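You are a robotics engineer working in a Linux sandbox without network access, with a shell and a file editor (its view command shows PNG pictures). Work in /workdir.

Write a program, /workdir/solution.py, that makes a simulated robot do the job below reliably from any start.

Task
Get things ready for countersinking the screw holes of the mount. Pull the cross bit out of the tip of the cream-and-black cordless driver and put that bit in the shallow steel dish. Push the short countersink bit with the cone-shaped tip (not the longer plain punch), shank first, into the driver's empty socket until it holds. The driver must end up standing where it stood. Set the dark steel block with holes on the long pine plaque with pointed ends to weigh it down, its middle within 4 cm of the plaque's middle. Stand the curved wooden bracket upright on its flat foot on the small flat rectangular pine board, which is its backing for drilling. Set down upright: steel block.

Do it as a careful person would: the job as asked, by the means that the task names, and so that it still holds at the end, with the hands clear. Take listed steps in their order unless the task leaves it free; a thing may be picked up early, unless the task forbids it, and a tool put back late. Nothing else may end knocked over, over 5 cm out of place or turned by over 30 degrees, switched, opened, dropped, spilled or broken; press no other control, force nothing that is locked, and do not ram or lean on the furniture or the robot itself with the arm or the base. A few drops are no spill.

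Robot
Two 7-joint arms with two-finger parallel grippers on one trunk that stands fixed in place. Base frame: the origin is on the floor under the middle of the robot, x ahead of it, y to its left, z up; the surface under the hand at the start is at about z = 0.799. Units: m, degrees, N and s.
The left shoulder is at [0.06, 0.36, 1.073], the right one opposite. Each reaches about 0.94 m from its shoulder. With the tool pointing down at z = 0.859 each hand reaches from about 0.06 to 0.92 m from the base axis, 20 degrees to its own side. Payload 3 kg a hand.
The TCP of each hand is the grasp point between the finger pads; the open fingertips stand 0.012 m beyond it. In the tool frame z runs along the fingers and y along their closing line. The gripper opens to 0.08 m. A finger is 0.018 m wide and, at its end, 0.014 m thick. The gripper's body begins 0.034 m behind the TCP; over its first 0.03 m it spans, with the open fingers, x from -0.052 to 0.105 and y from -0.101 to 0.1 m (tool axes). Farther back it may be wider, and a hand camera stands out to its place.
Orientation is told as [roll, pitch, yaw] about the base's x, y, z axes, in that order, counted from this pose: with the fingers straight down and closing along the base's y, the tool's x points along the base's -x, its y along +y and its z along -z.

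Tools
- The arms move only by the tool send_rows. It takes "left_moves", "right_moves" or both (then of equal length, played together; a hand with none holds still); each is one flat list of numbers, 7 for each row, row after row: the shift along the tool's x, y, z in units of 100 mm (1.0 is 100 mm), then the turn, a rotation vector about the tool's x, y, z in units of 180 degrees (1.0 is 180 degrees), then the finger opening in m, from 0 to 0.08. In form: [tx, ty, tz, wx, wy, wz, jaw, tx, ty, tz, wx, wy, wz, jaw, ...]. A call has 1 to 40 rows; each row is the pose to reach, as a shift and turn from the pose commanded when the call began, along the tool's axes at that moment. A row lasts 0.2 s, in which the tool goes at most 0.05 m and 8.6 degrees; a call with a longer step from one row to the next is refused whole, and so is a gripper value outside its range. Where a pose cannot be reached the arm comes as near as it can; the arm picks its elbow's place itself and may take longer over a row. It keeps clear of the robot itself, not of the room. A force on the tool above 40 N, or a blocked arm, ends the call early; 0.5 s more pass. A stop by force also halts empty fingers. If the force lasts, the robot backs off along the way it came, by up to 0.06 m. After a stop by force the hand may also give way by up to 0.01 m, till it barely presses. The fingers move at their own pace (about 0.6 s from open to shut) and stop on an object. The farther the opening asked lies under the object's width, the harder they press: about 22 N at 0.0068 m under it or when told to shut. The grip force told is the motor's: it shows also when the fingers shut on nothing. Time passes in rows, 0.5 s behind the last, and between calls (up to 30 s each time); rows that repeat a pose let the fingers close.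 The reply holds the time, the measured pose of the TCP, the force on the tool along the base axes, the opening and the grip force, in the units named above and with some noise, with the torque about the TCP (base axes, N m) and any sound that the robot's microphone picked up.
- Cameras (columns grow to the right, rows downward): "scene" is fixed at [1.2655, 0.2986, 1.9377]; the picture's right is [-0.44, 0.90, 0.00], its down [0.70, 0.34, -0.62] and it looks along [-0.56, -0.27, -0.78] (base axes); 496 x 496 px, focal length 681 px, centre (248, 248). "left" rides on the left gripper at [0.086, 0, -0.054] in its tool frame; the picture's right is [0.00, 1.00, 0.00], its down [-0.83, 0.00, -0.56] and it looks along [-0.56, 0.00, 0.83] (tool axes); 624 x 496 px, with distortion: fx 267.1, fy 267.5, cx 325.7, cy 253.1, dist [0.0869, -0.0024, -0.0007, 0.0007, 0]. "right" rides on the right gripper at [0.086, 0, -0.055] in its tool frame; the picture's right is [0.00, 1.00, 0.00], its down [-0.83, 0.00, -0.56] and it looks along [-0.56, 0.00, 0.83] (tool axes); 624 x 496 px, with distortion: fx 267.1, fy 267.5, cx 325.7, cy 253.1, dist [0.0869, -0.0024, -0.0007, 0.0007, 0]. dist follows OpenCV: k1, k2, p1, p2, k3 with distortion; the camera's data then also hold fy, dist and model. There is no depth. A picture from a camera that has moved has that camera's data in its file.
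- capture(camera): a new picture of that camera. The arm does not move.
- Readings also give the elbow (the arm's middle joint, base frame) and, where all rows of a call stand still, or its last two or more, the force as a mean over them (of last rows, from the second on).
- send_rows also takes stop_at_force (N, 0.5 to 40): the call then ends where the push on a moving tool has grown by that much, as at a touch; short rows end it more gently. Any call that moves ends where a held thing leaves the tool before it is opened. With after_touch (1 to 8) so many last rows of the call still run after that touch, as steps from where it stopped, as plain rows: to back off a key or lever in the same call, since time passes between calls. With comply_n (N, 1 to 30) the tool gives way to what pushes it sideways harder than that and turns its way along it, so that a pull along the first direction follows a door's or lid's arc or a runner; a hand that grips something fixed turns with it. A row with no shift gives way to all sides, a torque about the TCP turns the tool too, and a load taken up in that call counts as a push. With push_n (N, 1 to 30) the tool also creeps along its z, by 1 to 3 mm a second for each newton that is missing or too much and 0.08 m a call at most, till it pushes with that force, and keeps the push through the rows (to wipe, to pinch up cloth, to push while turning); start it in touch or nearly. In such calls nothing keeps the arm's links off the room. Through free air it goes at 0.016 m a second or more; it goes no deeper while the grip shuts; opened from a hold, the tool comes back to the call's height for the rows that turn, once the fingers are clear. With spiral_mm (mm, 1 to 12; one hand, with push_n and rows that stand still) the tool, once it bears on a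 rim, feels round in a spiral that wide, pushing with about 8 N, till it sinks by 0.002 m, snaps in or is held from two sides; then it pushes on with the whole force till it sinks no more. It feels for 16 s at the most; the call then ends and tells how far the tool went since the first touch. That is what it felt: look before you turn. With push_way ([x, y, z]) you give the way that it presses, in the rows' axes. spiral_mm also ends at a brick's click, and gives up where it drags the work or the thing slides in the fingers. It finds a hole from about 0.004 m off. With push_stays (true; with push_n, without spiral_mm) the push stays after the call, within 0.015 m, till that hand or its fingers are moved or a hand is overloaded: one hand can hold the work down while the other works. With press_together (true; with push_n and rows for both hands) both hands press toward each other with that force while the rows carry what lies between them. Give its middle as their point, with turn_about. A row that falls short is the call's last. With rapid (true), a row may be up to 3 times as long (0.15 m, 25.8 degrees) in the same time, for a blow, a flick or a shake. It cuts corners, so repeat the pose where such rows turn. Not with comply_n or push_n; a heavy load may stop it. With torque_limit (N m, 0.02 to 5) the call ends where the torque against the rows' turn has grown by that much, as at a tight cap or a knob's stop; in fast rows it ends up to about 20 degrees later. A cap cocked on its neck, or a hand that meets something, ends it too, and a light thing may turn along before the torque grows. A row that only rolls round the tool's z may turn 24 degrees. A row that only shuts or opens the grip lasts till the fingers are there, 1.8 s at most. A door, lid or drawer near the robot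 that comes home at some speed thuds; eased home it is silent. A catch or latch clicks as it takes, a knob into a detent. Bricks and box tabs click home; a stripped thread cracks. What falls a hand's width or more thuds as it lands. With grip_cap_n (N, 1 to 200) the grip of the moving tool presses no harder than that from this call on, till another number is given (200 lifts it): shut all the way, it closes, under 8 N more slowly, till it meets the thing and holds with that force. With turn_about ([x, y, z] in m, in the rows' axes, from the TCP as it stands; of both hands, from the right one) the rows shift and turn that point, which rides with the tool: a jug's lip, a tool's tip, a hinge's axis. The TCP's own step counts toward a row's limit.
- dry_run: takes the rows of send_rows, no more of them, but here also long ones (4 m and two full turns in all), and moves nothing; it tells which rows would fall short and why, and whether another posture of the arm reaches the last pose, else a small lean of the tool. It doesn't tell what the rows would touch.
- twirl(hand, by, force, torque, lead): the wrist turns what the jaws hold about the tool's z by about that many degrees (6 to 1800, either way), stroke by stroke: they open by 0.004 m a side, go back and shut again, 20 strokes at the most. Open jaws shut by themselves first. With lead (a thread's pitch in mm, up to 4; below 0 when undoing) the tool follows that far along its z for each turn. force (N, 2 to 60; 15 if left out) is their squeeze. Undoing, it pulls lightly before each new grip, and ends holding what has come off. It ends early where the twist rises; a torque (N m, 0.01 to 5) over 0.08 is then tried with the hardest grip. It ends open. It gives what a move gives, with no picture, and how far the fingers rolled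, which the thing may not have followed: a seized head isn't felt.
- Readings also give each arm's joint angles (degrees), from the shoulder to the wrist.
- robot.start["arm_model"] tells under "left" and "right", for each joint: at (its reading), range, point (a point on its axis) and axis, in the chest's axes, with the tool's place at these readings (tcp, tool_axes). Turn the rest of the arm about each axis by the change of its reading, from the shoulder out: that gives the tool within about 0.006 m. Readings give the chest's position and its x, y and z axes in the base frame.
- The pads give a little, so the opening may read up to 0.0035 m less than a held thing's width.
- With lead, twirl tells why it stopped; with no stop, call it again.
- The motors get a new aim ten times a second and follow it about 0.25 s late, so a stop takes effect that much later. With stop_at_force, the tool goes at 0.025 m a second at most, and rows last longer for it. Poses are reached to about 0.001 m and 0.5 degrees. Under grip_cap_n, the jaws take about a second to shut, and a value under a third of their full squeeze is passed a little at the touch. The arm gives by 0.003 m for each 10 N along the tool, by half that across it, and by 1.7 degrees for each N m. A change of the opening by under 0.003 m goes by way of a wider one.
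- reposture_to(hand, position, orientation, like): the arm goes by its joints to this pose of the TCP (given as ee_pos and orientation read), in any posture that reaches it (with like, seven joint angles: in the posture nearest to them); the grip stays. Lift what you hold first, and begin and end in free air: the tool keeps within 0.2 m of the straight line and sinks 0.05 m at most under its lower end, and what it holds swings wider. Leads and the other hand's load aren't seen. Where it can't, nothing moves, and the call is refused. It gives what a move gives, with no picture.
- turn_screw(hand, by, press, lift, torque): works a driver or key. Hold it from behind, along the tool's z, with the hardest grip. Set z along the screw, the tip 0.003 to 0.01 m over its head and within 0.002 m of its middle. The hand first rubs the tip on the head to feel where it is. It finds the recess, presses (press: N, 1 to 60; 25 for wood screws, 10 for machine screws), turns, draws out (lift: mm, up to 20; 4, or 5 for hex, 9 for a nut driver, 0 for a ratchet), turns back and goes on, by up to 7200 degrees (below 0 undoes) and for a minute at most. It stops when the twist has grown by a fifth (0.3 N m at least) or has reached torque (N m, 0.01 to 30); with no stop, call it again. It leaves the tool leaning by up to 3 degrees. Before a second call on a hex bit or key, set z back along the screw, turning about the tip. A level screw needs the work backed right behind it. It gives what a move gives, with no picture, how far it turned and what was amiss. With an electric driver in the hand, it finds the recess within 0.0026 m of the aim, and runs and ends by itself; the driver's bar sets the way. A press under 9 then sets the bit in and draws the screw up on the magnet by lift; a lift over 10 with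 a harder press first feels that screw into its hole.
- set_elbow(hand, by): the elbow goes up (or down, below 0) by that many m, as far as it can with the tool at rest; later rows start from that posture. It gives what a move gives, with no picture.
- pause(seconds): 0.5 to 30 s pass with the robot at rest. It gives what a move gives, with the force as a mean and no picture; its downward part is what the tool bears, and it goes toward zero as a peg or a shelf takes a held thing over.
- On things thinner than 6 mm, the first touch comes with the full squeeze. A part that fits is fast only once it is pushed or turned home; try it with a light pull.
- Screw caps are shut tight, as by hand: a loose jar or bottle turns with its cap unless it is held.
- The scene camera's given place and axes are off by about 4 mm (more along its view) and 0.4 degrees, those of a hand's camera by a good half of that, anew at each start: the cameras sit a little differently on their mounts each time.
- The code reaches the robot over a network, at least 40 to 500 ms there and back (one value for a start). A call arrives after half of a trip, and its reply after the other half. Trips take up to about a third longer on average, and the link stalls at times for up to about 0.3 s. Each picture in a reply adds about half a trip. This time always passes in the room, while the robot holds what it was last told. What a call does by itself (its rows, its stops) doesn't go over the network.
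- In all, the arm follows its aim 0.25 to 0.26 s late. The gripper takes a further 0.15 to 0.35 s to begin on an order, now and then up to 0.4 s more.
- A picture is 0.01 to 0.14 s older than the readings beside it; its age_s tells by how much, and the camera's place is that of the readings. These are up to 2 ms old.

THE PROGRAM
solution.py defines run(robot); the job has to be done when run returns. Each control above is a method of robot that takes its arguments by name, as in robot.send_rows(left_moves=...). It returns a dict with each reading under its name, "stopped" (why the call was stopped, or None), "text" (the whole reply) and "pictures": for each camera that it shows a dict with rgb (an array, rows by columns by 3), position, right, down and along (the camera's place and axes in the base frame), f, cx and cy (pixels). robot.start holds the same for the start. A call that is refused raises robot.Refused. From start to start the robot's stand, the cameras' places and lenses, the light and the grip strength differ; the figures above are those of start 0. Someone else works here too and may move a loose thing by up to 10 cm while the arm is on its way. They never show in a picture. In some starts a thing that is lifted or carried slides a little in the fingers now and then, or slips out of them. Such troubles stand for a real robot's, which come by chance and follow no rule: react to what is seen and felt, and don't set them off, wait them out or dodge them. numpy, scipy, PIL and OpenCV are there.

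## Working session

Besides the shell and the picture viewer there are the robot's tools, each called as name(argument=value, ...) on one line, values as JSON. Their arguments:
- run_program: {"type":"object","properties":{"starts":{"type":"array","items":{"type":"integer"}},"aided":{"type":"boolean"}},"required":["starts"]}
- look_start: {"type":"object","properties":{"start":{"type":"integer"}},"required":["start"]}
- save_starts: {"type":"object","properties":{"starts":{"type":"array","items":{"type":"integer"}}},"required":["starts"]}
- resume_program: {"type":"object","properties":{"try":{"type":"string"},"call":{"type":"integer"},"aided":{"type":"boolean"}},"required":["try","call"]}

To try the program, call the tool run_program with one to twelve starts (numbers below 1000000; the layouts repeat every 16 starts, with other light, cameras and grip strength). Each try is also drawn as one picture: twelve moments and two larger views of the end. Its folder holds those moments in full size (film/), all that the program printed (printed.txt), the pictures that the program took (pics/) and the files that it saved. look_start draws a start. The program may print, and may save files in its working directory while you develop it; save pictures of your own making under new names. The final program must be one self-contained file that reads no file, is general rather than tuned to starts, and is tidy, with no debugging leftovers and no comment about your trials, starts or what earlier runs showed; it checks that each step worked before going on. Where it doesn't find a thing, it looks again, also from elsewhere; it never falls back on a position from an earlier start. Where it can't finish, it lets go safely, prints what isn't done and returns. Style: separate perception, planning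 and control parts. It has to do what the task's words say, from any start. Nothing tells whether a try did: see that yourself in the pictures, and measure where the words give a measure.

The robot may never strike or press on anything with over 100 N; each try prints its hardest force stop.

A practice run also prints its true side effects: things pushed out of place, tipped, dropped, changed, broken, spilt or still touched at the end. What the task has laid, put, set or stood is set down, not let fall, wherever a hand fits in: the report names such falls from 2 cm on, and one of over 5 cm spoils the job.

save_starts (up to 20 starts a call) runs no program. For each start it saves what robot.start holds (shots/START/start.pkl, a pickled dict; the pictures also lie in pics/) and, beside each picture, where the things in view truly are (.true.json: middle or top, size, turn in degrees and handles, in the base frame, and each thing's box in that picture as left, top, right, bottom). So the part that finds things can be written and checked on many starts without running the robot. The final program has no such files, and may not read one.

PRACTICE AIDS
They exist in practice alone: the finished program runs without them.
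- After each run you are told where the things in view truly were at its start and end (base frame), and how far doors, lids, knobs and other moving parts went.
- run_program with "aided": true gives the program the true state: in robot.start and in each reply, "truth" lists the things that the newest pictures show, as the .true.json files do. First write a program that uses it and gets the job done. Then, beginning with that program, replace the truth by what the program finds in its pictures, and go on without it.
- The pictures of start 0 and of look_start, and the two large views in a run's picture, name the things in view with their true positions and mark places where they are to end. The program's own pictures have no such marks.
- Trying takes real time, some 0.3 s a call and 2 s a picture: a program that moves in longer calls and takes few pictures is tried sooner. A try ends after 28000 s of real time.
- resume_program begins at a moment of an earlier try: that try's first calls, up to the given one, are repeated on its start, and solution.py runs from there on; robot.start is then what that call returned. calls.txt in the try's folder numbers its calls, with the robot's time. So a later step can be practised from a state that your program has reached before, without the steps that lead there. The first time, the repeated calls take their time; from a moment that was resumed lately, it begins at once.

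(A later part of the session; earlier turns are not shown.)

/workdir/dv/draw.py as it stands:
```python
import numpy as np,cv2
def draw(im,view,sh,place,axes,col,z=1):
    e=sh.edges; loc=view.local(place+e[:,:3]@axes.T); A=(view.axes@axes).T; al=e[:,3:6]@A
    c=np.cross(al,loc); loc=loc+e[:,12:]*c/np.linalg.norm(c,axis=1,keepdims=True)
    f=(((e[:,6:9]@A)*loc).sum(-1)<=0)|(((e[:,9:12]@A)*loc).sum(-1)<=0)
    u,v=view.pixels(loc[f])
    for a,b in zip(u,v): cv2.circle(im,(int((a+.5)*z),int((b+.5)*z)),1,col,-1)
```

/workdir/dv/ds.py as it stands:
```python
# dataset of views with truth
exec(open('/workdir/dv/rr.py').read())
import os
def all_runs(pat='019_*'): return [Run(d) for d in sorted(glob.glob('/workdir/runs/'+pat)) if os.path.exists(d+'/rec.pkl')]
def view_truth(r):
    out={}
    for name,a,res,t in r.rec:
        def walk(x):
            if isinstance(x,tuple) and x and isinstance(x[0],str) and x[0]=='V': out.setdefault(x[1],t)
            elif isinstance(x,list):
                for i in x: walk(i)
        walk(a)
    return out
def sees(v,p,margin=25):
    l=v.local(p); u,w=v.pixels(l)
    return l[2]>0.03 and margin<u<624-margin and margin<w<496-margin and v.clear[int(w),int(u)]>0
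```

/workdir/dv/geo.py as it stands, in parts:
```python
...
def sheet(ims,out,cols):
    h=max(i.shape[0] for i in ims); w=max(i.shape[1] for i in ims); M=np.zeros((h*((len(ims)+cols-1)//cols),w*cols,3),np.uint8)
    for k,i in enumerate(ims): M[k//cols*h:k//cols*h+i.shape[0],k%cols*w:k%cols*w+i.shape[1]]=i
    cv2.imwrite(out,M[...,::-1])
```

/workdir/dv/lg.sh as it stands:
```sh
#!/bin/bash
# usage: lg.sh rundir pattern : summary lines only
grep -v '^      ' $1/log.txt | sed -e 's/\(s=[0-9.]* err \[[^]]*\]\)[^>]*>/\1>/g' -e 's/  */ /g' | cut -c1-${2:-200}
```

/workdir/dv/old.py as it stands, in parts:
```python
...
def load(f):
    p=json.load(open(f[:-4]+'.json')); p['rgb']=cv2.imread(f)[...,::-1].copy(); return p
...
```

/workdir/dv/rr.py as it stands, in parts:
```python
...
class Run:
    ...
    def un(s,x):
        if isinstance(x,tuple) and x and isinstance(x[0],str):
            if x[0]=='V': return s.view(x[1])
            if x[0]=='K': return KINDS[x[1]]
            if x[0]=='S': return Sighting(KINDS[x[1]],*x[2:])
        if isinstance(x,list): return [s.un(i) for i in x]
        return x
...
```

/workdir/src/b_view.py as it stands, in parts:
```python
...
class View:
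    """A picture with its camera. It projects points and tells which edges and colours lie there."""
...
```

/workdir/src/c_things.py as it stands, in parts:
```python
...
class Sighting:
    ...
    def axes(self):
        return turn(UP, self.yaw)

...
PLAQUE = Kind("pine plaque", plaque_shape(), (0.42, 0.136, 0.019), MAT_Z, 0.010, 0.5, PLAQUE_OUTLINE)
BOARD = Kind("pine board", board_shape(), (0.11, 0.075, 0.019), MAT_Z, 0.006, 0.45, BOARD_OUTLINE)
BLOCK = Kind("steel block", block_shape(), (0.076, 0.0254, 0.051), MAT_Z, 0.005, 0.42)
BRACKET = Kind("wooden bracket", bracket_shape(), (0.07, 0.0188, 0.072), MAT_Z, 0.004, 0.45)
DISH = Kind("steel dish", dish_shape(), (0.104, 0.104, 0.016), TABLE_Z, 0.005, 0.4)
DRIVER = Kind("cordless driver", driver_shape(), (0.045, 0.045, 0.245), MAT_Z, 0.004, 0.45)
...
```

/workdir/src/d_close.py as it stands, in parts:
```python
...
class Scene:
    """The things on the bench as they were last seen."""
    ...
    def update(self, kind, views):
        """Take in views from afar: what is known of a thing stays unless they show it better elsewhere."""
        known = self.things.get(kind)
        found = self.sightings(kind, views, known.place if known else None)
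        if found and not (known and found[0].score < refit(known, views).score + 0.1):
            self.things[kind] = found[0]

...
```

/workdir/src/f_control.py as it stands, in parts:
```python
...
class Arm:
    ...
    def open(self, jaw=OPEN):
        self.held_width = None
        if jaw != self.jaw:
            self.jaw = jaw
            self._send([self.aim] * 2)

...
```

run_program(starts=[101,202,303,404,505,606,707,808])

```text
start 101: the program ran to its end; ended at 500 s after 289 calls; force stops 0; side effects: none; picture: runs/021_start101/film.png
truly, at the start (base frame, m): driver socket middle [0.65, -0.17, 1.0], turned to 0.0 degrees (shut 0.0, open 360.0); steel dish top [0.62, -0.33, 0.801], turned -90.0 degrees; countersink bit middle [0.672, 0.058, 0.805], turned 101.0 degrees; steel setup block middle [0.602, 0.218, 0.827], turned -55.0 degrees; pine plaque middle [0.538, 0.049, 0.811], turned -90.0 degrees; wooden bracket middle [0.683, 0.217, 0.838], turned 11.0 degrees; pine blank middle [0.4, 0.15, 0.812], turned -90.0 degrees; cross bit middle [0.65, -0.17, 1.021], turned -90.0 degrees; driver forward button middle [0.65, -0.193, 0.954], slid to -0.0 (shut 0.0, open 0.003); driver reverse button middle [0.65, -0.193, 0.934], slid to -0.0 (shut 0.0, open 0.003); cordless driver middle [0.65, -0.17, 0.894], turned -90.0 degrees; slotted pine stand middle [0.853, 0.235, 0.843], turned -90.0 degrees; steel dish middle [0.62, -0.33, 0.807], turned -90.0 degrees; cutting mat middle [0.566, 0.057, 0.8], turned -90.0 degrees
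truly, at the end (base frame, m): driver socket middle [0.65, -0.17, 1.0], turned to 5.9 degrees (shut 0.0, open 360.0); steel dish top [0.62, -0.33, 0.801], turned -90.0 degrees; countersink bit middle [0.65, -0.17, 1.02], turned 100.0 degrees; steel setup block middle [0.538, 0.051, 0.846], turned -55.0 degrees; pine plaque middle [0.538, 0.049, 0.811], turned -90.0 degrees; wooden bracket middle [0.399, 0.152, 0.857], turned 90.0 degrees; pine blank middle [0.4, 0.15, 0.812], turned -90.0 degrees; wax sponge middle [0.42, -0.59, 0.813]; sanding block middle [0.55, -0.48, 0.814], turned -20.0 degrees; ruler middle [0.365, 0.61, 0.8], turned -88.0 degrees; blue screwdriver middle [0.414, -0.282, 0.815], turned 26.0 degrees; driver forward button middle [0.65, -0.193, 0.954], slid to -0.0 (shut 0.0, open 0.003); driver reverse button middle [0.65, -0.193, 0.934], slid to -0.0 (shut 0.0, open 0.003)
truly, parts that move: driver socket turns from 0 (shut) to 360 (open) degrees: 0 at the start, 0 to 5.9 on the way, 5.9 at the end; driver forward button slides from 0 (shut) to 3 (open) mm: -0 at the start, -0 to -0 on the way, -0 at the end; driver reverse button slides from 0 (shut) to 3 (open) mm: -0 at the start, -0 to -0 on the way, -0 at the end; hilt button slides from 0 (shut) to 2 (open) mm: -0 at the start, -0 to -0 on the way, -0 at the end; screw case catch turns from 0 (shut) to 80 (open) degrees: -0 at the start, -0 to -0 on the way, -0 at the end; screw case lid turns from 0 (shut) to 115 (open) degrees: -0 at the start, -0 to -0 on the way, -0 at the end; lamp shade turns from -20 (shut) to 50 (open) degrees: 0 at the start, 0 to 0 on the way, 0 at the end
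1x the right hand did not get where it should (it fell short).; 1x The job is done.

start 202: the program ran to its end; ended at 596 s after 373 calls; force stops 0; side effects: none; picture: runs/021_start202/film.png
truly, at the start (base frame, m): driver socket middle [0.65, -0.12, 1.0], turned to 0.0 degrees (shut 0.0, open 360.0); steel dish top [0.62, -0.28, 0.801], turned -90.0 degrees; countersink bit middle [0.672, 0.108, 0.805], turned 101.0 degrees; steel setup block middle [0.602, 0.268, 0.827], turned -55.0 degrees; pine plaque middle [0.538, 0.099, 0.811], turned -90.0 degrees; wooden bracket middle [0.683, 0.267, 0.838], turned 11.0 degrees; pine blank middle [0.4, 0.2, 0.812], turned -90.0 degrees; cross bit middle [0.65, -0.12, 1.021], turned -90.0 degrees; driver forward button middle [0.65, -0.143, 0.954], slid to -0.0 (shut 0.0, open 0.003); driver reverse button middle [0.65, -0.143, 0.934], slid to -0.0 (shut 0.0, open 0.003); cordless driver middle [0.65, -0.12, 0.894], turned -90.0 degrees; steel dish middle [0.62, -0.28, 0.807], turned -90.0 degrees; sanding block middle [0.55, -0.43, 0.814], turned -20.0 degrees; paste wax tin lid middle [0.69, -0.46, 0.83], turned -90.0 degrees; blue screwdriver middle [0.414, -0.232, 0.815], turned 26.0 degrees; paste wax tin middle [0.69, -0.46, 0.816], turned -90.0 degrees
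truly, at the end (base frame, m): driver socket middle [0.65, -0.12, 1.0], turned to 13.1 degrees (shut 0.0, open 360.0); steel dish top [0.62, -0.282, 0.801], turned -90.0 degrees; countersink bit middle [0.65, -0.12, 1.02], turned 109.0 degrees; steel setup block middle [0.537, 0.101, 0.846], turned -55.0 degrees; pine plaque middle [0.538, 0.099, 0.811], turned -90.0 degrees; wooden bracket middle [0.401, 0.201, 0.857], turned 90.0 degrees; pine blank middle [0.4, 0.2, 0.812], turned -90.0 degrees; wax sponge middle [0.42, -0.54, 0.813]; sanding block middle [0.55, -0.43, 0.814], turned -20.0 degrees; ruler middle [0.365, 0.66, 0.8], turned -88.0 degrees
truly, parts that move: driver socket turns from 0 (shut) to 360 (open) degrees: 0 at the start, -0.1 to 13.1 on the way, 13.1 at the end; driver forward button slides from 0 (shut) to 3 (open) mm: -0 at the start, -0 to -0 on the way, -0 at the end; driver reverse button slides from 0 (shut) to 3 (open) mm: -0 at the start, -0 to -0 on the way, -0 at the end; hilt button slides from 0 (shut) to 2 (open) mm: -0 at the start, -0 to -0 on the way, -0 at the end; screw case catch turns from 0 (shut) to 80 (open) degrees: -0 at the start, -0 to -0 on the way, -0 at the end; screw case lid turns from 0 (shut) to 115 (open) degrees: -0 at the start, -0 to -0 on the way, -0 at the end; lamp shade turns from -20 (shut) to 50 (open) degrees: 0 at the start, 0 to 0 on the way, 0 at the end
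1x the countersink bit is nowhere to be seen.; 1x The job is done.

start 303: the program ran to its end; ended at 443 s after 283 calls; force stops 0; side effects: none; picture: runs/021_start303/film.png
truly, at the start (base frame, m): driver socket middle [0.65, -0.17, 1.0], turned to 0.0 degrees (shut 0.0, open 360.0); steel dish top [0.62, -0.33, 0.801], turned -90.0 degrees; countersink bit middle [0.672, 0.058, 0.805], turned 101.0 degrees; steel setup block middle [0.602, 0.218, 0.827], turned -55.0 degrees; pine plaque middle [0.538, 0.049, 0.811], turned -90.0 degrees; wooden bracket middle [0.683, 0.217, 0.838], turned 11.0 degrees; pine blank middle [0.4, 0.15, 0.812], turned -90.0 degrees; cross bit middle [0.65, -0.17, 1.021], turned -90.0 degrees; driver forward button middle [0.65, -0.193, 0.954], slid to -0.0 (shut 0.0, open 0.003); driver reverse button middle [0.65, -0.193, 0.934], slid to -0.0 (shut 0.0, open 0.003); cordless driver middle [0.65, -0.17, 0.894], turned -90.0 degrees; steel dish middle [0.62, -0.33, 0.807], turned -90.0 degrees; blue screwdriver middle [0.414, -0.282, 0.815], turned 26.0 degrees; sanding block middle [0.55, -0.48, 0.814], turned -20.0 degrees; paste wax tin lid middle [0.69, -0.51, 0.83], turned -90.0 degrees
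truly, at the end (base frame, m): driver socket middle [0.651, -0.171, 1.0], turned to 0.9 degrees (shut 0.0, open 360.0); steel dish top [0.62, -0.33, 0.801], turned -90.0 degrees; countersink bit middle [0.651, -0.171, 1.02], turned 91.0 degrees; steel setup block middle [0.537, 0.05, 0.846], turned -55.0 degrees; pine plaque middle [0.538, 0.049, 0.811], turned -90.0 degrees; wooden bracket middle [0.4, 0.151, 0.857], turned 90.0 degrees; pine blank middle [0.4, 0.15, 0.812], turned -90.0 degrees; wax sponge middle [0.42, -0.59, 0.813]; sanding block middle [0.55, -0.48, 0.814], turned -20.0 degrees; ruler middle [0.365, 0.61, 0.8], turned -88.0 degrees; blue screwdriver middle [0.414, -0.282, 0.815], turned 26.0 degrees; driver forward button middle [0.651, -0.193, 0.954], slid to -0.0 (shut 0.0, open 0.003); spring clamp middle [0.48, 0.67, 0.811], turned -60.0 degrees; driver reverse button middle [0.651, -0.193, 0.934], slid to -0.0 (shut 0.0, open 0.003)
truly, parts that move: driver socket turns from 0 (shut) to 360 (open) degrees: 0 at the start, 0 to 1.2 on the way, 0.9 at the end; driver forward button slides from 0 (shut) to 3 (open) mm: -0 at the start, -0 to -0 on the way, -0 at the end; driver reverse button slides from 0 (shut) to 3 (open) mm: -0 at the start, -0 to -0 on the way, -0 at the end; hilt button slides from 0 (shut) to 2 (open) mm: -0 at the start, -0 to -0 on the way, -0 at the end; screw case catch turns from 0 (shut) to 80 (open) degrees: -0 at the start, -0 to -0 on the way, -0 at the end; screw case lid turns from 0 (shut) to 115 (open) degrees: -0 at the start, -0 to -0 on the way, -0 at the end; lamp shade turns from -20 (shut) to 50 (open) degrees: 0 at the start, 0 to 0 on the way, 0 at the end
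1x The job is done.

start 404: the program did not end by itself; ended at 10 s after 10 calls; force stops 0; side effects: none; picture: runs/021_start404/film.png
truly, at the start (base frame, m): driver socket middle [0.65, -0.12, 1.0], turned to 0.0 degrees (shut 0.0, open 360.0); steel dish top [0.62, -0.28, 0.801], turned -90.0 degrees; countersink bit middle [0.672, 0.108, 0.805], turned 101.0 degrees; steel setup block middle [0.602, 0.268, 0.827], turned -55.0 degrees; pine plaque middle [0.538, 0.099, 0.811], turned -90.0 degrees; wooden bracket middle [0.683, 0.267, 0.838], turned 11.0 degrees; pine blank middle [0.4, 0.2, 0.812], turned -90.0 degrees; cross bit middle [0.65, -0.12, 1.021], turned -90.0 degrees; driver forward button middle [0.65, -0.143, 0.954], slid to -0.0 (shut 0.0, open 0.003); driver reverse button middle [0.65, -0.143, 0.934], slid to -0.0 (shut 0.0, open 0.003); cordless driver middle [0.65, -0.12, 0.894], turned -90.0 degrees; cutting mat middle [0.566, 0.107, 0.8], turned -90.0 degrees; centre punch middle [0.458, -0.022, 0.806], turned 42.0 degrees
truly, at the end (base frame, m): driver socket middle [0.65, -0.12, 1.0], turned to 0.0 degrees (shut 0.0, open 360.0); steel dish top [0.62, -0.28, 0.801], turned -90.0 degrees; countersink bit middle [0.672, 0.108, 0.805], turned 101.0 degrees; steel setup block middle [0.602, 0.268, 0.827], turned -55.0 degrees; pine plaque middle [0.538, 0.099, 0.811], turned -90.0 degrees; wooden bracket middle [0.683, 0.267, 0.838], turned 11.0 degrees; pine blank middle [0.4, 0.2, 0.812], turned -90.0 degrees; wax sponge middle [0.42, -0.54, 0.813]; sanding block middle [0.55, -0.43, 0.814], turned -20.0 degrees; ruler middle [0.365, 0.66, 0.8], turned -88.0 degrees
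truly, parts that move: driver socket turns from 0 (shut) to 360 (open) degrees: 0 at the start, 0 to 0 on the way, 0 at the end; driver forward button slides from 0 (shut) to 3 (open) mm: -0 at the start, -0 to -0 on the way, -0 at the end; driver reverse button slides from 0 (shut) to 3 (open) mm: -0 at the start, -0 to -0 on the way, -0 at the end

start 505: the program ran to its end; ended at 468 s after 289 calls; force stops 0; side effects: none; picture: runs/021_start505/film.png
truly, at the start (base frame, m): driver socket middle [0.7, -0.17, 1.0], turned to 0.0 degrees (shut 0.0, open 360.0); steel dish top [0.67, -0.33, 0.801], turned -90.0 degrees; countersink bit middle [0.722, 0.058, 0.805], turned 101.0 degrees; steel setup block middle [0.652, 0.218, 0.827], turned -55.0 degrees; pine plaque middle [0.588, 0.049, 0.811], turned -90.0 degrees; wooden bracket middle [0.733, 0.217, 0.838], turned 11.0 degrees; pine blank middle [0.45, 0.15, 0.812], turned -90.0 degrees; cross bit middle [0.7, -0.17, 1.021], turned -90.0 degrees; driver forward button middle [0.7, -0.193, 0.954], slid to -0.0 (shut 0.0, open 0.003); driver reverse button middle [0.7, -0.193, 0.934], slid to -0.0 (shut 0.0, open 0.003); cordless driver middle [0.7, -0.17, 0.894], turned -90.0 degrees; blue screwdriver middle [0.464, -0.282, 0.815], turned 26.0 degrees; steel dish middle [0.67, -0.33, 0.807], turned -90.0 degrees; centre punch middle [0.508, -0.072, 0.806], turned 42.0 degrees
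truly, at the end (base frame, m): driver socket middle [0.7, -0.17, 1.0], turned to 2.9 degrees (shut 0.0, open 360.0); steel dish top [0.67, -0.331, 0.801], turned -90.0 degrees; countersink bit middle [0.7, -0.17, 1.02], turned 123.0 degrees; steel setup block middle [0.588, 0.05, 0.846], turned -55.0 degrees; pine plaque middle [0.588, 0.049, 0.811], turned -90.0 degrees; wooden bracket middle [0.449, 0.152, 0.857], turned 90.0 degrees; pine blank middle [0.45, 0.15, 0.812], turned -90.0 degrees; wax sponge middle [0.47, -0.59, 0.813]; sanding block middle [0.6, -0.48, 0.814], turned -20.0 degrees; blue screwdriver middle [0.464, -0.282, 0.815], turned 26.0 degrees
truly, parts that move: driver socket turns from 0 (shut) to 360 (open) degrees: 0 at the start, -1.7 to 2.9 on the way, 2.9 at the end; driver forward button slides from 0 (shut) to 3 (open) mm: -0 at the start, -0 to -0 on the way, -0 at the end; driver reverse button slides from 0 (shut) to 3 (open) mm: -0 at the start, -0 to -0 on the way, -0 at the end; hilt button slides from 0 (shut) to 2 (open) mm: -0 at the start, -0 to -0 on the way, -0 at the end; screw case catch turns from 0 (shut) to 80 (open) degrees: -0 at the start, -0 to -0 on the way, -0 at the end; screw case lid turns from 0 (shut) to 115 (open) degrees: -0 at the start, -0 to -0 on the way, -0 at the end; lamp shade turns from -20 (shut) to 50 (open) degrees: 0 at the start, 0 to 0 on the way, 0 at the end
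1x The job is done.

start 606: the program ran to its end; ended at 535 s after 306 calls; force stops 0; side effects: none; picture: runs/021_start606/film.png
truly, at the start (base frame, m): driver socket middle [0.65, -0.17, 1.0], turned to 0.0 degrees (shut 0.0, open 360.0); steel dish top [0.62, -0.33, 0.801], turned -90.0 degrees; countersink bit middle [0.672, 0.058, 0.805], turned 101.0 degrees; steel setup block middle [0.602, 0.218, 0.827], turned -55.0 degrees; pine plaque middle [0.538, 0.049, 0.811], turned -90.0 degrees; wooden bracket middle [0.683, 0.217, 0.838], turned 11.0 degrees; pine blank middle [0.4, 0.15, 0.812], turned -90.0 degrees; cross bit middle [0.65, -0.17, 1.021], turned -90.0 degrees; driver forward button middle [0.65, -0.193, 0.954], slid to -0.0 (shut 0.0, open 0.003); driver reverse button middle [0.65, -0.193, 0.934], slid to -0.0 (shut 0.0, open 0.003); cordless driver middle [0.65, -0.17, 0.894], turned -90.0 degrees; steel dish middle [0.62, -0.33, 0.807], turned -90.0 degrees; blue screwdriver middle [0.414, -0.282, 0.815], turned 26.0 degrees
truly, at the end (base frame, m): driver socket middle [0.65, -0.17, 1.0], turned to 0.9 degrees (shut 0.0, open 360.0); steel dish top [0.62, -0.331, 0.801], turned -90.0 degrees; countersink bit middle [0.65, -0.17, 1.02], turned 100.0 degrees; steel setup block middle [0.539, 0.051, 0.846], turned -55.0 degrees; pine plaque middle [0.538, 0.049, 0.811], turned -90.0 degrees; wooden bracket middle [0.4, 0.15, 0.857], turned 90.0 degrees; pine blank middle [0.4, 0.15, 0.812], turned -90.0 degrees; wax sponge middle [0.42, -0.59, 0.813]; sanding block middle [0.55, -0.48, 0.814], turned -20.0 degrees; blue screwdriver middle [0.414, -0.282, 0.815], turned 26.0 degrees; driver forward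 button middle [0.65, -0.193, 0.954], slid to -0.0 (shut 0.0, open 0.003); driver reverse button middle [0.65, -0.193, 0.934], slid to -0.0 (shut 0.0, open 0.003)
truly, parts that move: driver socket turns from 0 (shut) to 360 (open) degrees: 0 at the start, 0 to 4.5 on the way, 0.9 at the end; driver forward button slides from 0 (shut) to 3 (open) mm: -0 at the start, -0 to -0 on the way, -0 at the end; driver reverse button slides from 0 (shut) to 3 (open) mm: -0 at the start, -0 to -0 on the way, -0 at the end; hilt button slides from 0 (shut) to 2 (open) mm: -0 at the start, -0 to -0 on the way, -0 at the end; screw case catch turns from 0 (shut) to 80 (open) degrees: -0 at the start, -0 to -0 on the way, -0 at the end; screw case lid turns from 0 (shut) to 115 (open) degrees: -0 at the start, -0 to -0 on the way, -0 at the end; lamp shade turns from -20 (shut) to 50 (open) degrees: 0 at the start, 0 to 0 on the way, 0 at the end
1x The job is done.

start 707: the program ran to its end; ended at 563 s after 376 calls; force stops 0; side effects: none; picture: runs/021_start707/film.png
truly, at the start (base frame, m): driver socket middle [0.7, -0.17, 1.0], turned to 0.0 degrees (shut 0.0, open 360.0); steel dish top [0.67, -0.33, 0.801], turned -90.0 degrees; countersink bit middle [0.722, 0.058, 0.805], turned 101.0 degrees; steel setup block middle [0.652, 0.218, 0.827], turned -55.0 degrees; pine plaque middle [0.588, 0.049, 0.811], turned -90.0 degrees; wooden bracket middle [0.733, 0.217, 0.838], turned 11.0 degrees; pine blank middle [0.45, 0.15, 0.812], turned -90.0 degrees; cross bit middle [0.7, -0.17, 1.021], turned -90.0 degrees; driver forward button middle [0.7, -0.193, 0.954], slid to -0.0 (shut 0.0, open 0.003); driver reverse button middle [0.7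, -0.193, 0.934], slid to -0.0 (shut 0.0, open 0.003); cordless driver middle [0.7, -0.17, 0.894], turned -90.0 degrees; cutting mat middle [0.616, 0.057, 0.8], turned -90.0 degrees; centre punch middle [0.508, -0.072, 0.806], turned 42.0 degrees
truly, at the end (base frame, m): driver socket middle [0.7, -0.17, 1.0], turned to 1.9 degrees (shut 0.0, open 360.0); steel dish top [0.67, -0.329, 0.801], turned -90.0 degrees; countersink bit middle [0.7, -0.17, 1.02], turned 100.0 degrees; steel setup block middle [0.588, 0.05, 0.846], turned -55.0 degrees; pine plaque middle [0.588, 0.049, 0.811], turned -90.0 degrees; wooden bracket middle [0.449, 0.152, 0.857], turned 90.0 degrees; pine blank middle [0.45, 0.15, 0.812], turned -90.0 degrees; wax sponge middle [0.47, -0.59, 0.813]; sanding block middle [0.6, -0.48, 0.814], turned -20.0 degrees; blue screwdriver middle [0.464, -0.282, 0.815], turned 26.0 degrees
truly, parts that move: driver socket turns from 0 (shut) to 360 (open) degrees: 0 at the start, -1.6 to 1.9 on the way, 1.9 at the end; driver forward button slides from 0 (shut) to 3 (open) mm: -0 at the start, -0 to -0 on the way, -0 at the end; driver reverse button slides from 0 (shut) to 3 (open) mm: -0 at the start, -0 to -0 on the way, -0 at the end; screw case catch turns from 0 (shut) to 80 (open) degrees: -0 at the start, -0 to -0 on the way, -0 at the end; screw case lid turns from 0 (shut) to 115 (open) degrees: -0 at the start, -0 to -0 on the way, -0 at the end; lamp shade turns from -20 (shut) to 50 (open) degrees: 0 at the start, 0 to 0 on the way, 0 at the end
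1x the countersink bit is nowhere to be seen.; 1x The job is done.

start 808: the program ran to its end; ended at 558 s after 361 calls; force stops 0; side effects: none; picture: runs/021_start808/film.png
truly, at the start (base frame, m): driver socket middle [0.65, -0.17, 1.0], turned to 0.0 degrees (shut 0.0, open 360.0); steel dish top [0.62, -0.33, 0.801], turned -90.0 degrees; countersink bit middle [0.672, 0.058, 0.805], turned 101.0 degrees; steel setup block middle [0.602, 0.218, 0.827], turned -55.0 degrees; pine plaque middle [0.538, 0.049, 0.811], turned -90.0 degrees; wooden bracket middle [0.683, 0.217, 0.838], turned 11.0 degrees; pine blank middle [0.4, 0.15, 0.812], turned -90.0 degrees; cross bit middle [0.65, -0.17, 1.021], turned -90.0 degrees; driver forward button middle [0.65, -0.193, 0.954], slid to -0.0 (shut 0.0, open 0.003); driver reverse button middle [0.65, -0.193, 0.934], slid to -0.0 (shut 0.0, open 0.003); cordless driver middle [0.65, -0.17, 0.894], turned -90.0 degrees; cutting mat middle [0.566, 0.057, 0.8], turned -90.0 degrees
truly, at the end (base frame, m): driver socket middle [0.649, -0.171, 1.0], turned to -0.0 degrees (shut 0.0, open 360.0); steel dish top [0.62, -0.331, 0.801], turned -90.0 degrees; countersink bit middle [0.649, -0.171, 1.02], turned 121.0 degrees; steel setup block middle [0.539, 0.051, 0.846], turned -55.0 degrees; pine plaque middle [0.538, 0.049, 0.811], turned -90.0 degrees; wooden bracket middle [0.4, 0.151, 0.857], turned 90.0 degrees; pine blank middle [0.4, 0.15, 0.812], turned -90.0 degrees; wax sponge middle [0.42, -0.59, 0.813]; sanding block middle [0.55, -0.48, 0.814], turned -20.0 degrees; blue screwdriver middle [0.414, -0.282, 0.815], turned 26.0 degrees; driver forward button middle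 [0.65, -0.194, 0.954], slid to -0.0 (shut 0.0, open 0.003); driver reverse button middle [0.65, -0.194, 0.934], slid to -0.0 (shut 0.0, open 0.003)
truly, parts that move: driver socket turns from 0 (shut) to 360 (open) degrees: 0 at the start, -0.7 to 0 on the way, -0 at the end; driver forward button slides from 0 (shut) to 3 (open) mm: -0 at the start, -0 to -0 on the way, -0 at the end; driver reverse button slides from 0 (shut) to 3 (open) mm: -0 at the start, -0 to -0 on the way, -0 at the end; screw case catch turns from 0 (shut) to 80 (open) degrees: -0 at the start, -0 to -0 on the way, -0 at the end; screw case lid turns from 0 (shut) to 115 (open) degrees: -0 at the start, -0 to -0 on the way, -0 at the end; lamp shade turns from -20 (shut) to 50 (open) degrees: 0 at the start, 0 to 0 on the way, 0 at the end
1x the countersink bit does not show in the hand.; 1x The job is done.
```

```bash
cd /workdir; ls -la runs/021_start404 | head -20; cat runs/021_start404/printed.txt | tail -20; tail -5 runs/021_start404/calls.txt | cut -c1-200; tail -8 runs/021_start404/log.txt | cut -c1-200; echo ---; grep -B6 "fell short" runs/021_start101/log.txt | cut -c1-260; echo; for s in 202 707; do dv/lg.sh runs/021_start$s 200 | grep -i "countersink" | sed -n 2,5p; done;  grep -h "shank_in_hand" runs/021_*/log.txt | sed 's/.*\]\] \[/[/' | cut -c1-100
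```

```text
total 1016
drwxr-xr-x  4 agent agent   4096 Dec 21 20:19 .
drwxr-xr-x 51 agent agent   4096 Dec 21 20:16 ..
-rw-r--r--  1 agent agent    176 Jan  1  1970 calls.txt
drwxr-xr-x  2 agent agent   4096 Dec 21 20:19 film
-rw-r--r--  1 agent agent 945007 Jan  1  1970 film.png
-rw-r--r--  1 agent agent      0 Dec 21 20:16 log.txt
drwxr-xr-x  2 agent agent   4096 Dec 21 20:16 pics
-rw-r--r--  1 agent agent      0 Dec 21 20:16 printed.txt
-rw-r--r--  1 agent agent  70311 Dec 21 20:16 solution.py
6 6.4 s send_rows
7 7.6 s send_rows
8 8.7 s pause
9 8.7 s capture
10 10.3 s reposture_to
---
      166 repo r [0.4002, -0.4603, 1.1804] [0.0, 0.0, 0.1] F[0.2, -0.1, -0.1] o=0.0798 q[-8, -38, -7, 138, -4, 80, -12]   
[166 300.9] > survey 
      167 send l [0.4681, 0.1496, 1.1846] [0.1, 0.2, 0.0] F[0.3, -0.5, 0.2] o=0.0795 q[4, -20, 20, 121, 7, 78, 21]   
      168 pause L[0.4681, 0.1497, 1.1847] [0.16, -0.09, 0.07] R[0.4002, -0.4603, 1.1803] [-0.03, -0.08, 0.26] 
      170 repo l [0.4009, 0.4589, 1.1802] [0.1, 0.2, 0.1] F[0.4, -0.7, 0.3] o=0.0795 q[-8, -37, -7, 137, -4, 80, -12]   
      171 send r [0.4656, -0.1458, 1.1803] [-0.1, 0.2, 0.0] F[-0.5, 0.8, -0.1] o=0.0798 q[4, -20, 20, 122, 7, 77, 22]   
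Trouble while trying to set the steel block on the plaque: the right hand did not get where it should (it fell short).

[90 167.7] sightings countersink bit [V090_left] -> [<countersink bit [0.6718 0.1061 0.802 ] 109 s=0.65>, <countersink bit [0.6699 0.1121 0.802 ] -66 s=0.59>, <countersink bit [ 0.4425 -0.0079 0.802 ]
[97 176.9] recognise countersink bit [V094_left, V097_left] [0.6718 0.1061 0.802 ] -> None (0.7s)
[103 184.3] recognise countersink bit [V100_left, V103_left] [ 0.4425 -0.0079 0.802 ] -> None (0.8s)
[107 191.6] sightings countersink bit [V107_left] -> [<countersink bit [0.6716 0.1049 0.802 ] 110 s=0.58>, <countersink bit [0.6699 0.1078 0.802 ] -69 s=0.53>, <countersink bit [0.3583 0.2336 0.802 ] 
[90 159.8] sightings countersink bit [V090_left] -> [<countersink bit [0.7215 0.0549 0.802 ] 110 s=0.61>, <countersink bit [0.7185 0.0614 0.802 ] -65 s=0.53>, <countersink bit [ 0.4787 -0.2447 0.802 ]
[97 168.6] recognise countersink bit [V094_left, V097_left] [0.7215 0.0549 0.802 ] -> None (0.8s)
[105 179.2] recognise countersink bit [V102_left, V105_left] [ 0.4787 -0.2447 0.802 ] -> None (0.8s)
[112 190.3] sightings countersink bit [V112_left] -> [<countersink bit [0.7221 0.0538 0.802 ] 108 s=0.58>, <countersink bit [0.7174 0.0568 0.802 ] -75 s=0.53>, <countersink bit [0.3919 0.3354 0.802 ] 
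[-0.0306  0.      0.0088] -> [[-0.028  -0.0004  0.0092], -2.75, 0.5017] (0.3s)
[-0.0307  0.      0.0088] -> [[-0.027   0.0003  0.0086], -2.5, 0.4571] (0.3s)
[-0.0295  0.      0.0088] -> [[-0.0272  0.0001  0.0086], -5.25, 0.4939] (0.4s)
[-0.0302  0.      0.0088] -> [[-0.028   0.0004  0.0086], -2.25, 0.4795] (0.3s)
[-0.03    0.      0.0088] -> [[-0.0265  0.0004  0.0091], -3.25, 0.4774] (0.3s)
[-0.0305  0.      0.0088] -> [[-0.0273 -0.0003  0.0092], -2.5, 0.495] (0.3s)
[-0.0296  0.      0.0088] -> [[-0.0267  0.0009  0.0139], 0.25, 0.1993] (0.3s)
[-0.0302  0.      0.0088] -> [[-0.0266  0.0004  0.0095], -0.75, 0.4541] (0.2s)
```

```bash
cd /workdir && ls runs/021_start404/pics; ls -la --time-style=full-iso runs/ | grep 021_; cat dv/old.py; free -m; dmesg 2>/dev/null | tail -3; cat /sys/fs/cgroup/memory.max /sys/fs/cgroup/memory.events /sys/fs/cgroup/memory.peak 2>/dev/null
cat > /tmp/a.py <<'E'
exec(open('/workdir/dv/rr.py').read())
import resource
fs=sorted(f for f in glob.glob('/workdir/runs/021_start404/pics/*.png') if 'scene' not in f)
views=[View(p,p['position'],0.08) for p in map(load,fs)]
sc=Scene()
for k in (PLAQUE, BOARD, DRIVER, DISH, BLOCK, BRACKET):
    t=time.time(); sc.update(k,views); s=sc.things.get(k); print(k.name,s and (s.place,s.score),round(time.time()-t,1),resource.getrusage(0).ru_maxrss//1024,'MB')
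E
python3 /tmp/a.py
```

```text
000_left.json
000_left.png
000_right.json
000_right.png
000_scene.json
000_scene.png
004_left.json
004_left.png
010_right.json
010_right.png
drwxr-xr-x  4 agent agent 4096 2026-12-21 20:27:17.347613184 +0000 021_start101
drwxr-xr-x  4 agent agent 4096 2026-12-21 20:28:52.531608909 +0000 021_start202
drwxr-xr-x  4 agent agent 4096 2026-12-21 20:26:10.803616173 +0000 021_start303
drwxr-xr-x  4 agent agent 4096 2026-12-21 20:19:53.523633116 +0000 021_start404
drwxr-xr-x  4 agent agent 4096 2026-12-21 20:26:52.275614310 +0000 021_start505
drwxr-xr-x  4 agent agent 4096 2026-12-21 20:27:43.131612026 +0000 021_start606
drwxr-xr-x  4 agent agent 4096 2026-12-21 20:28:22.803610245 +0000 021_start707
drwxr-xr-x  4 agent agent 4096 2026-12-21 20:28:10.103610815 +0000 021_start808
import sys; sys.path.insert(0,'/workdir/dv')
import json,glob,cv2,numpy as np,pickle
def load(f):
    p=json.load(open(f[:-4]+'.json')); p['rgb']=cv2.imread(f)[...,::-1].copy(); return p
SH={0:(0,0),1:(-.05,.05),2:(-.05,0)}
def shift(s):
    t=json.load(open(f'/workdir/shots/{s%16}/pics/000_scene.true.json'))['things']
    c=[x for x in t if x['name']=='pine plaque'][0]['centre']; return np.array([round(c[0]-0.588,2),round(c[1]-0.049,2),0])
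               total        used        free      shared  buff/cache   available
Mem:            3987         276        3808          13          54        3711
Swap:              0           0           0
pine plaque (array([0.5388, 0.0981, 0.802 ]), 0.8412523710192538) 2.7 307 MB
pine board (array([0.399, 0.197, 0.802]), 0.8737122595192149) 2.1 361 MB
cordless driver (array([ 0.6478, -0.1212,  0.802 ]), 0.712996058005518) 0.6 560 MB
steel dish (array([ 0.6197, -0.2822,  0.799 ]), 0.6392066559183414) 0.2 608 MB
steel block (array([0.6003, 0.2641, 0.802 ]), 0.6278693573649009) 0.7 661 MB
wooden bracket (array([0.682 , 0.2648, 0.802 ]), 0.5721005726159744) 11.0 705 MB
```

View /workdir/runs/021_start404/film.png

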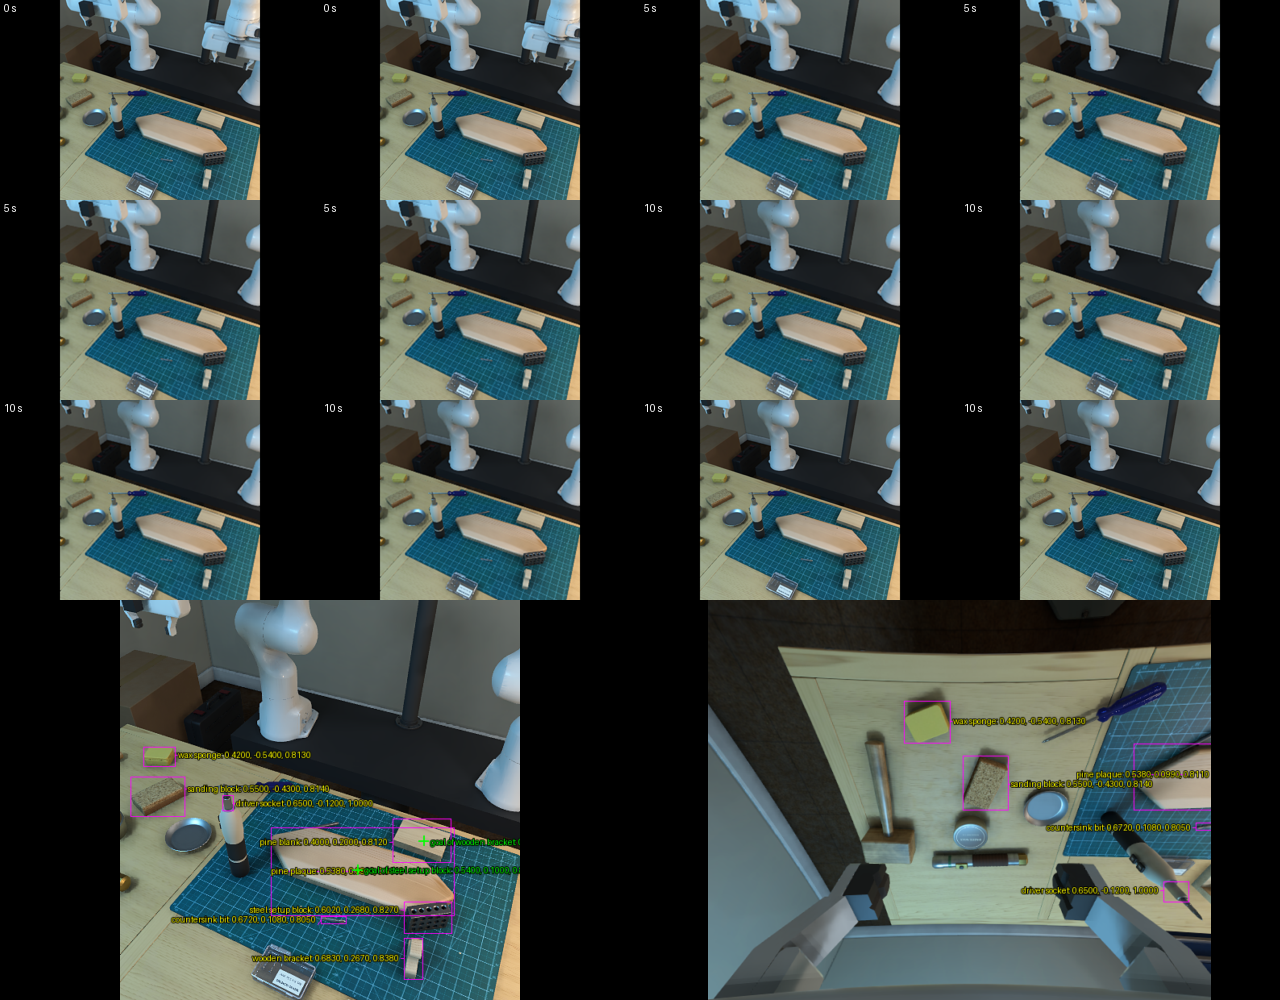

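View /workdir/view/a.png

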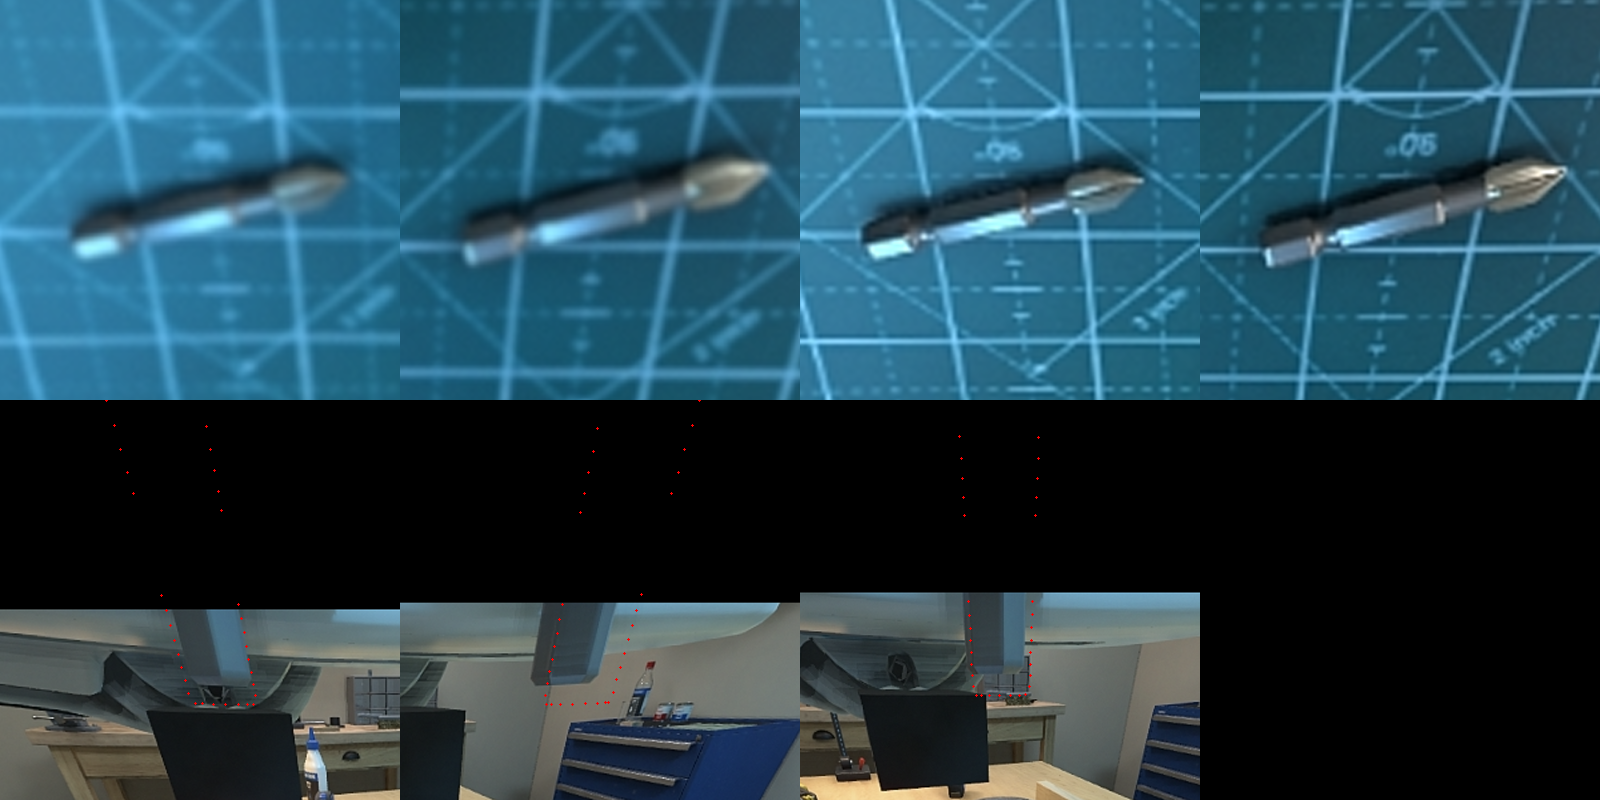

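```bash
cd /workdir && cat > /tmp/a.py <<'E'
exec(open('/workdir/dv/ds.py').read())
ims=[]
for d in('021_start808','021_start707'):
  r=Run(d)
  for n,a,res,t in [x for x in r.rec if x[0]=='shank_in_hand']:
    v=r.un(a[0])[2]; ims.append(v.rgb[:300,110:530]); print(v.origin,v.focal,v.centre,v.axes[2],a[1][2][0])
sheet([cv2.resize(i,None,fx=1.2,fy=1.2) for i in ims],'/workdir/view/a.png',3)
for d in sorted(glob.glob('/workdir/runs/02*')):
    p=json.load(open(d+'/pics/000_right.json')) if (json:=__import__('json')) else 0
    print(round(p['fy']),round(p['cy']),np.round(p['along'],2),end='; ')
E
python3 /tmp/a.py
```

```text
[ 0.631  -0.221   1.0316] (267.1, 267.5) (325.7, 253.1) [ 0.2789  0.7794 -0.561 ] [ 0.6484 -0.1601  1.0562]
[ 0.6304 -0.2214  1.0329] (267.1, 267.5) (325.7, 253.1) [ 0.2839  0.7759 -0.5635] [ 0.6494 -0.1619  1.057 ]
[ 0.6825 -0.2214  1.0379] (267.1, 267.5) (325.7, 253.1) [ 0.2802  0.7751 -0.5662] [ 0.6996 -0.1614  1.0582]
268 253 [ 0.56  0.   -0.83]; 268 253 [ 0.56 -0.   -0.83]; 268 253 [ 0.56 -0.   -0.83]; 268 253 [ 0.56 -0.   -0.83]; 268 253 [ 0.56 -0.   -0.83]; 268 253 [ 0.56 -0.   -0.83]; 268 253 [ 0.56 -0.   -0.83]; 268 253 [ 0.56 -0.   -0.83]; 268 253 [ 0.56  0.   -0.83]; 268 253 [ 0.56 -0.   -0.83]; 268 253 [ 0.56 -0.   -0.83]; 268 253 [ 0.56 -0.   -0.83]; 268 253 [ 0.56 -0.   -0.83]; 268 253 [ 0.56  0.   -0.83]; 
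```

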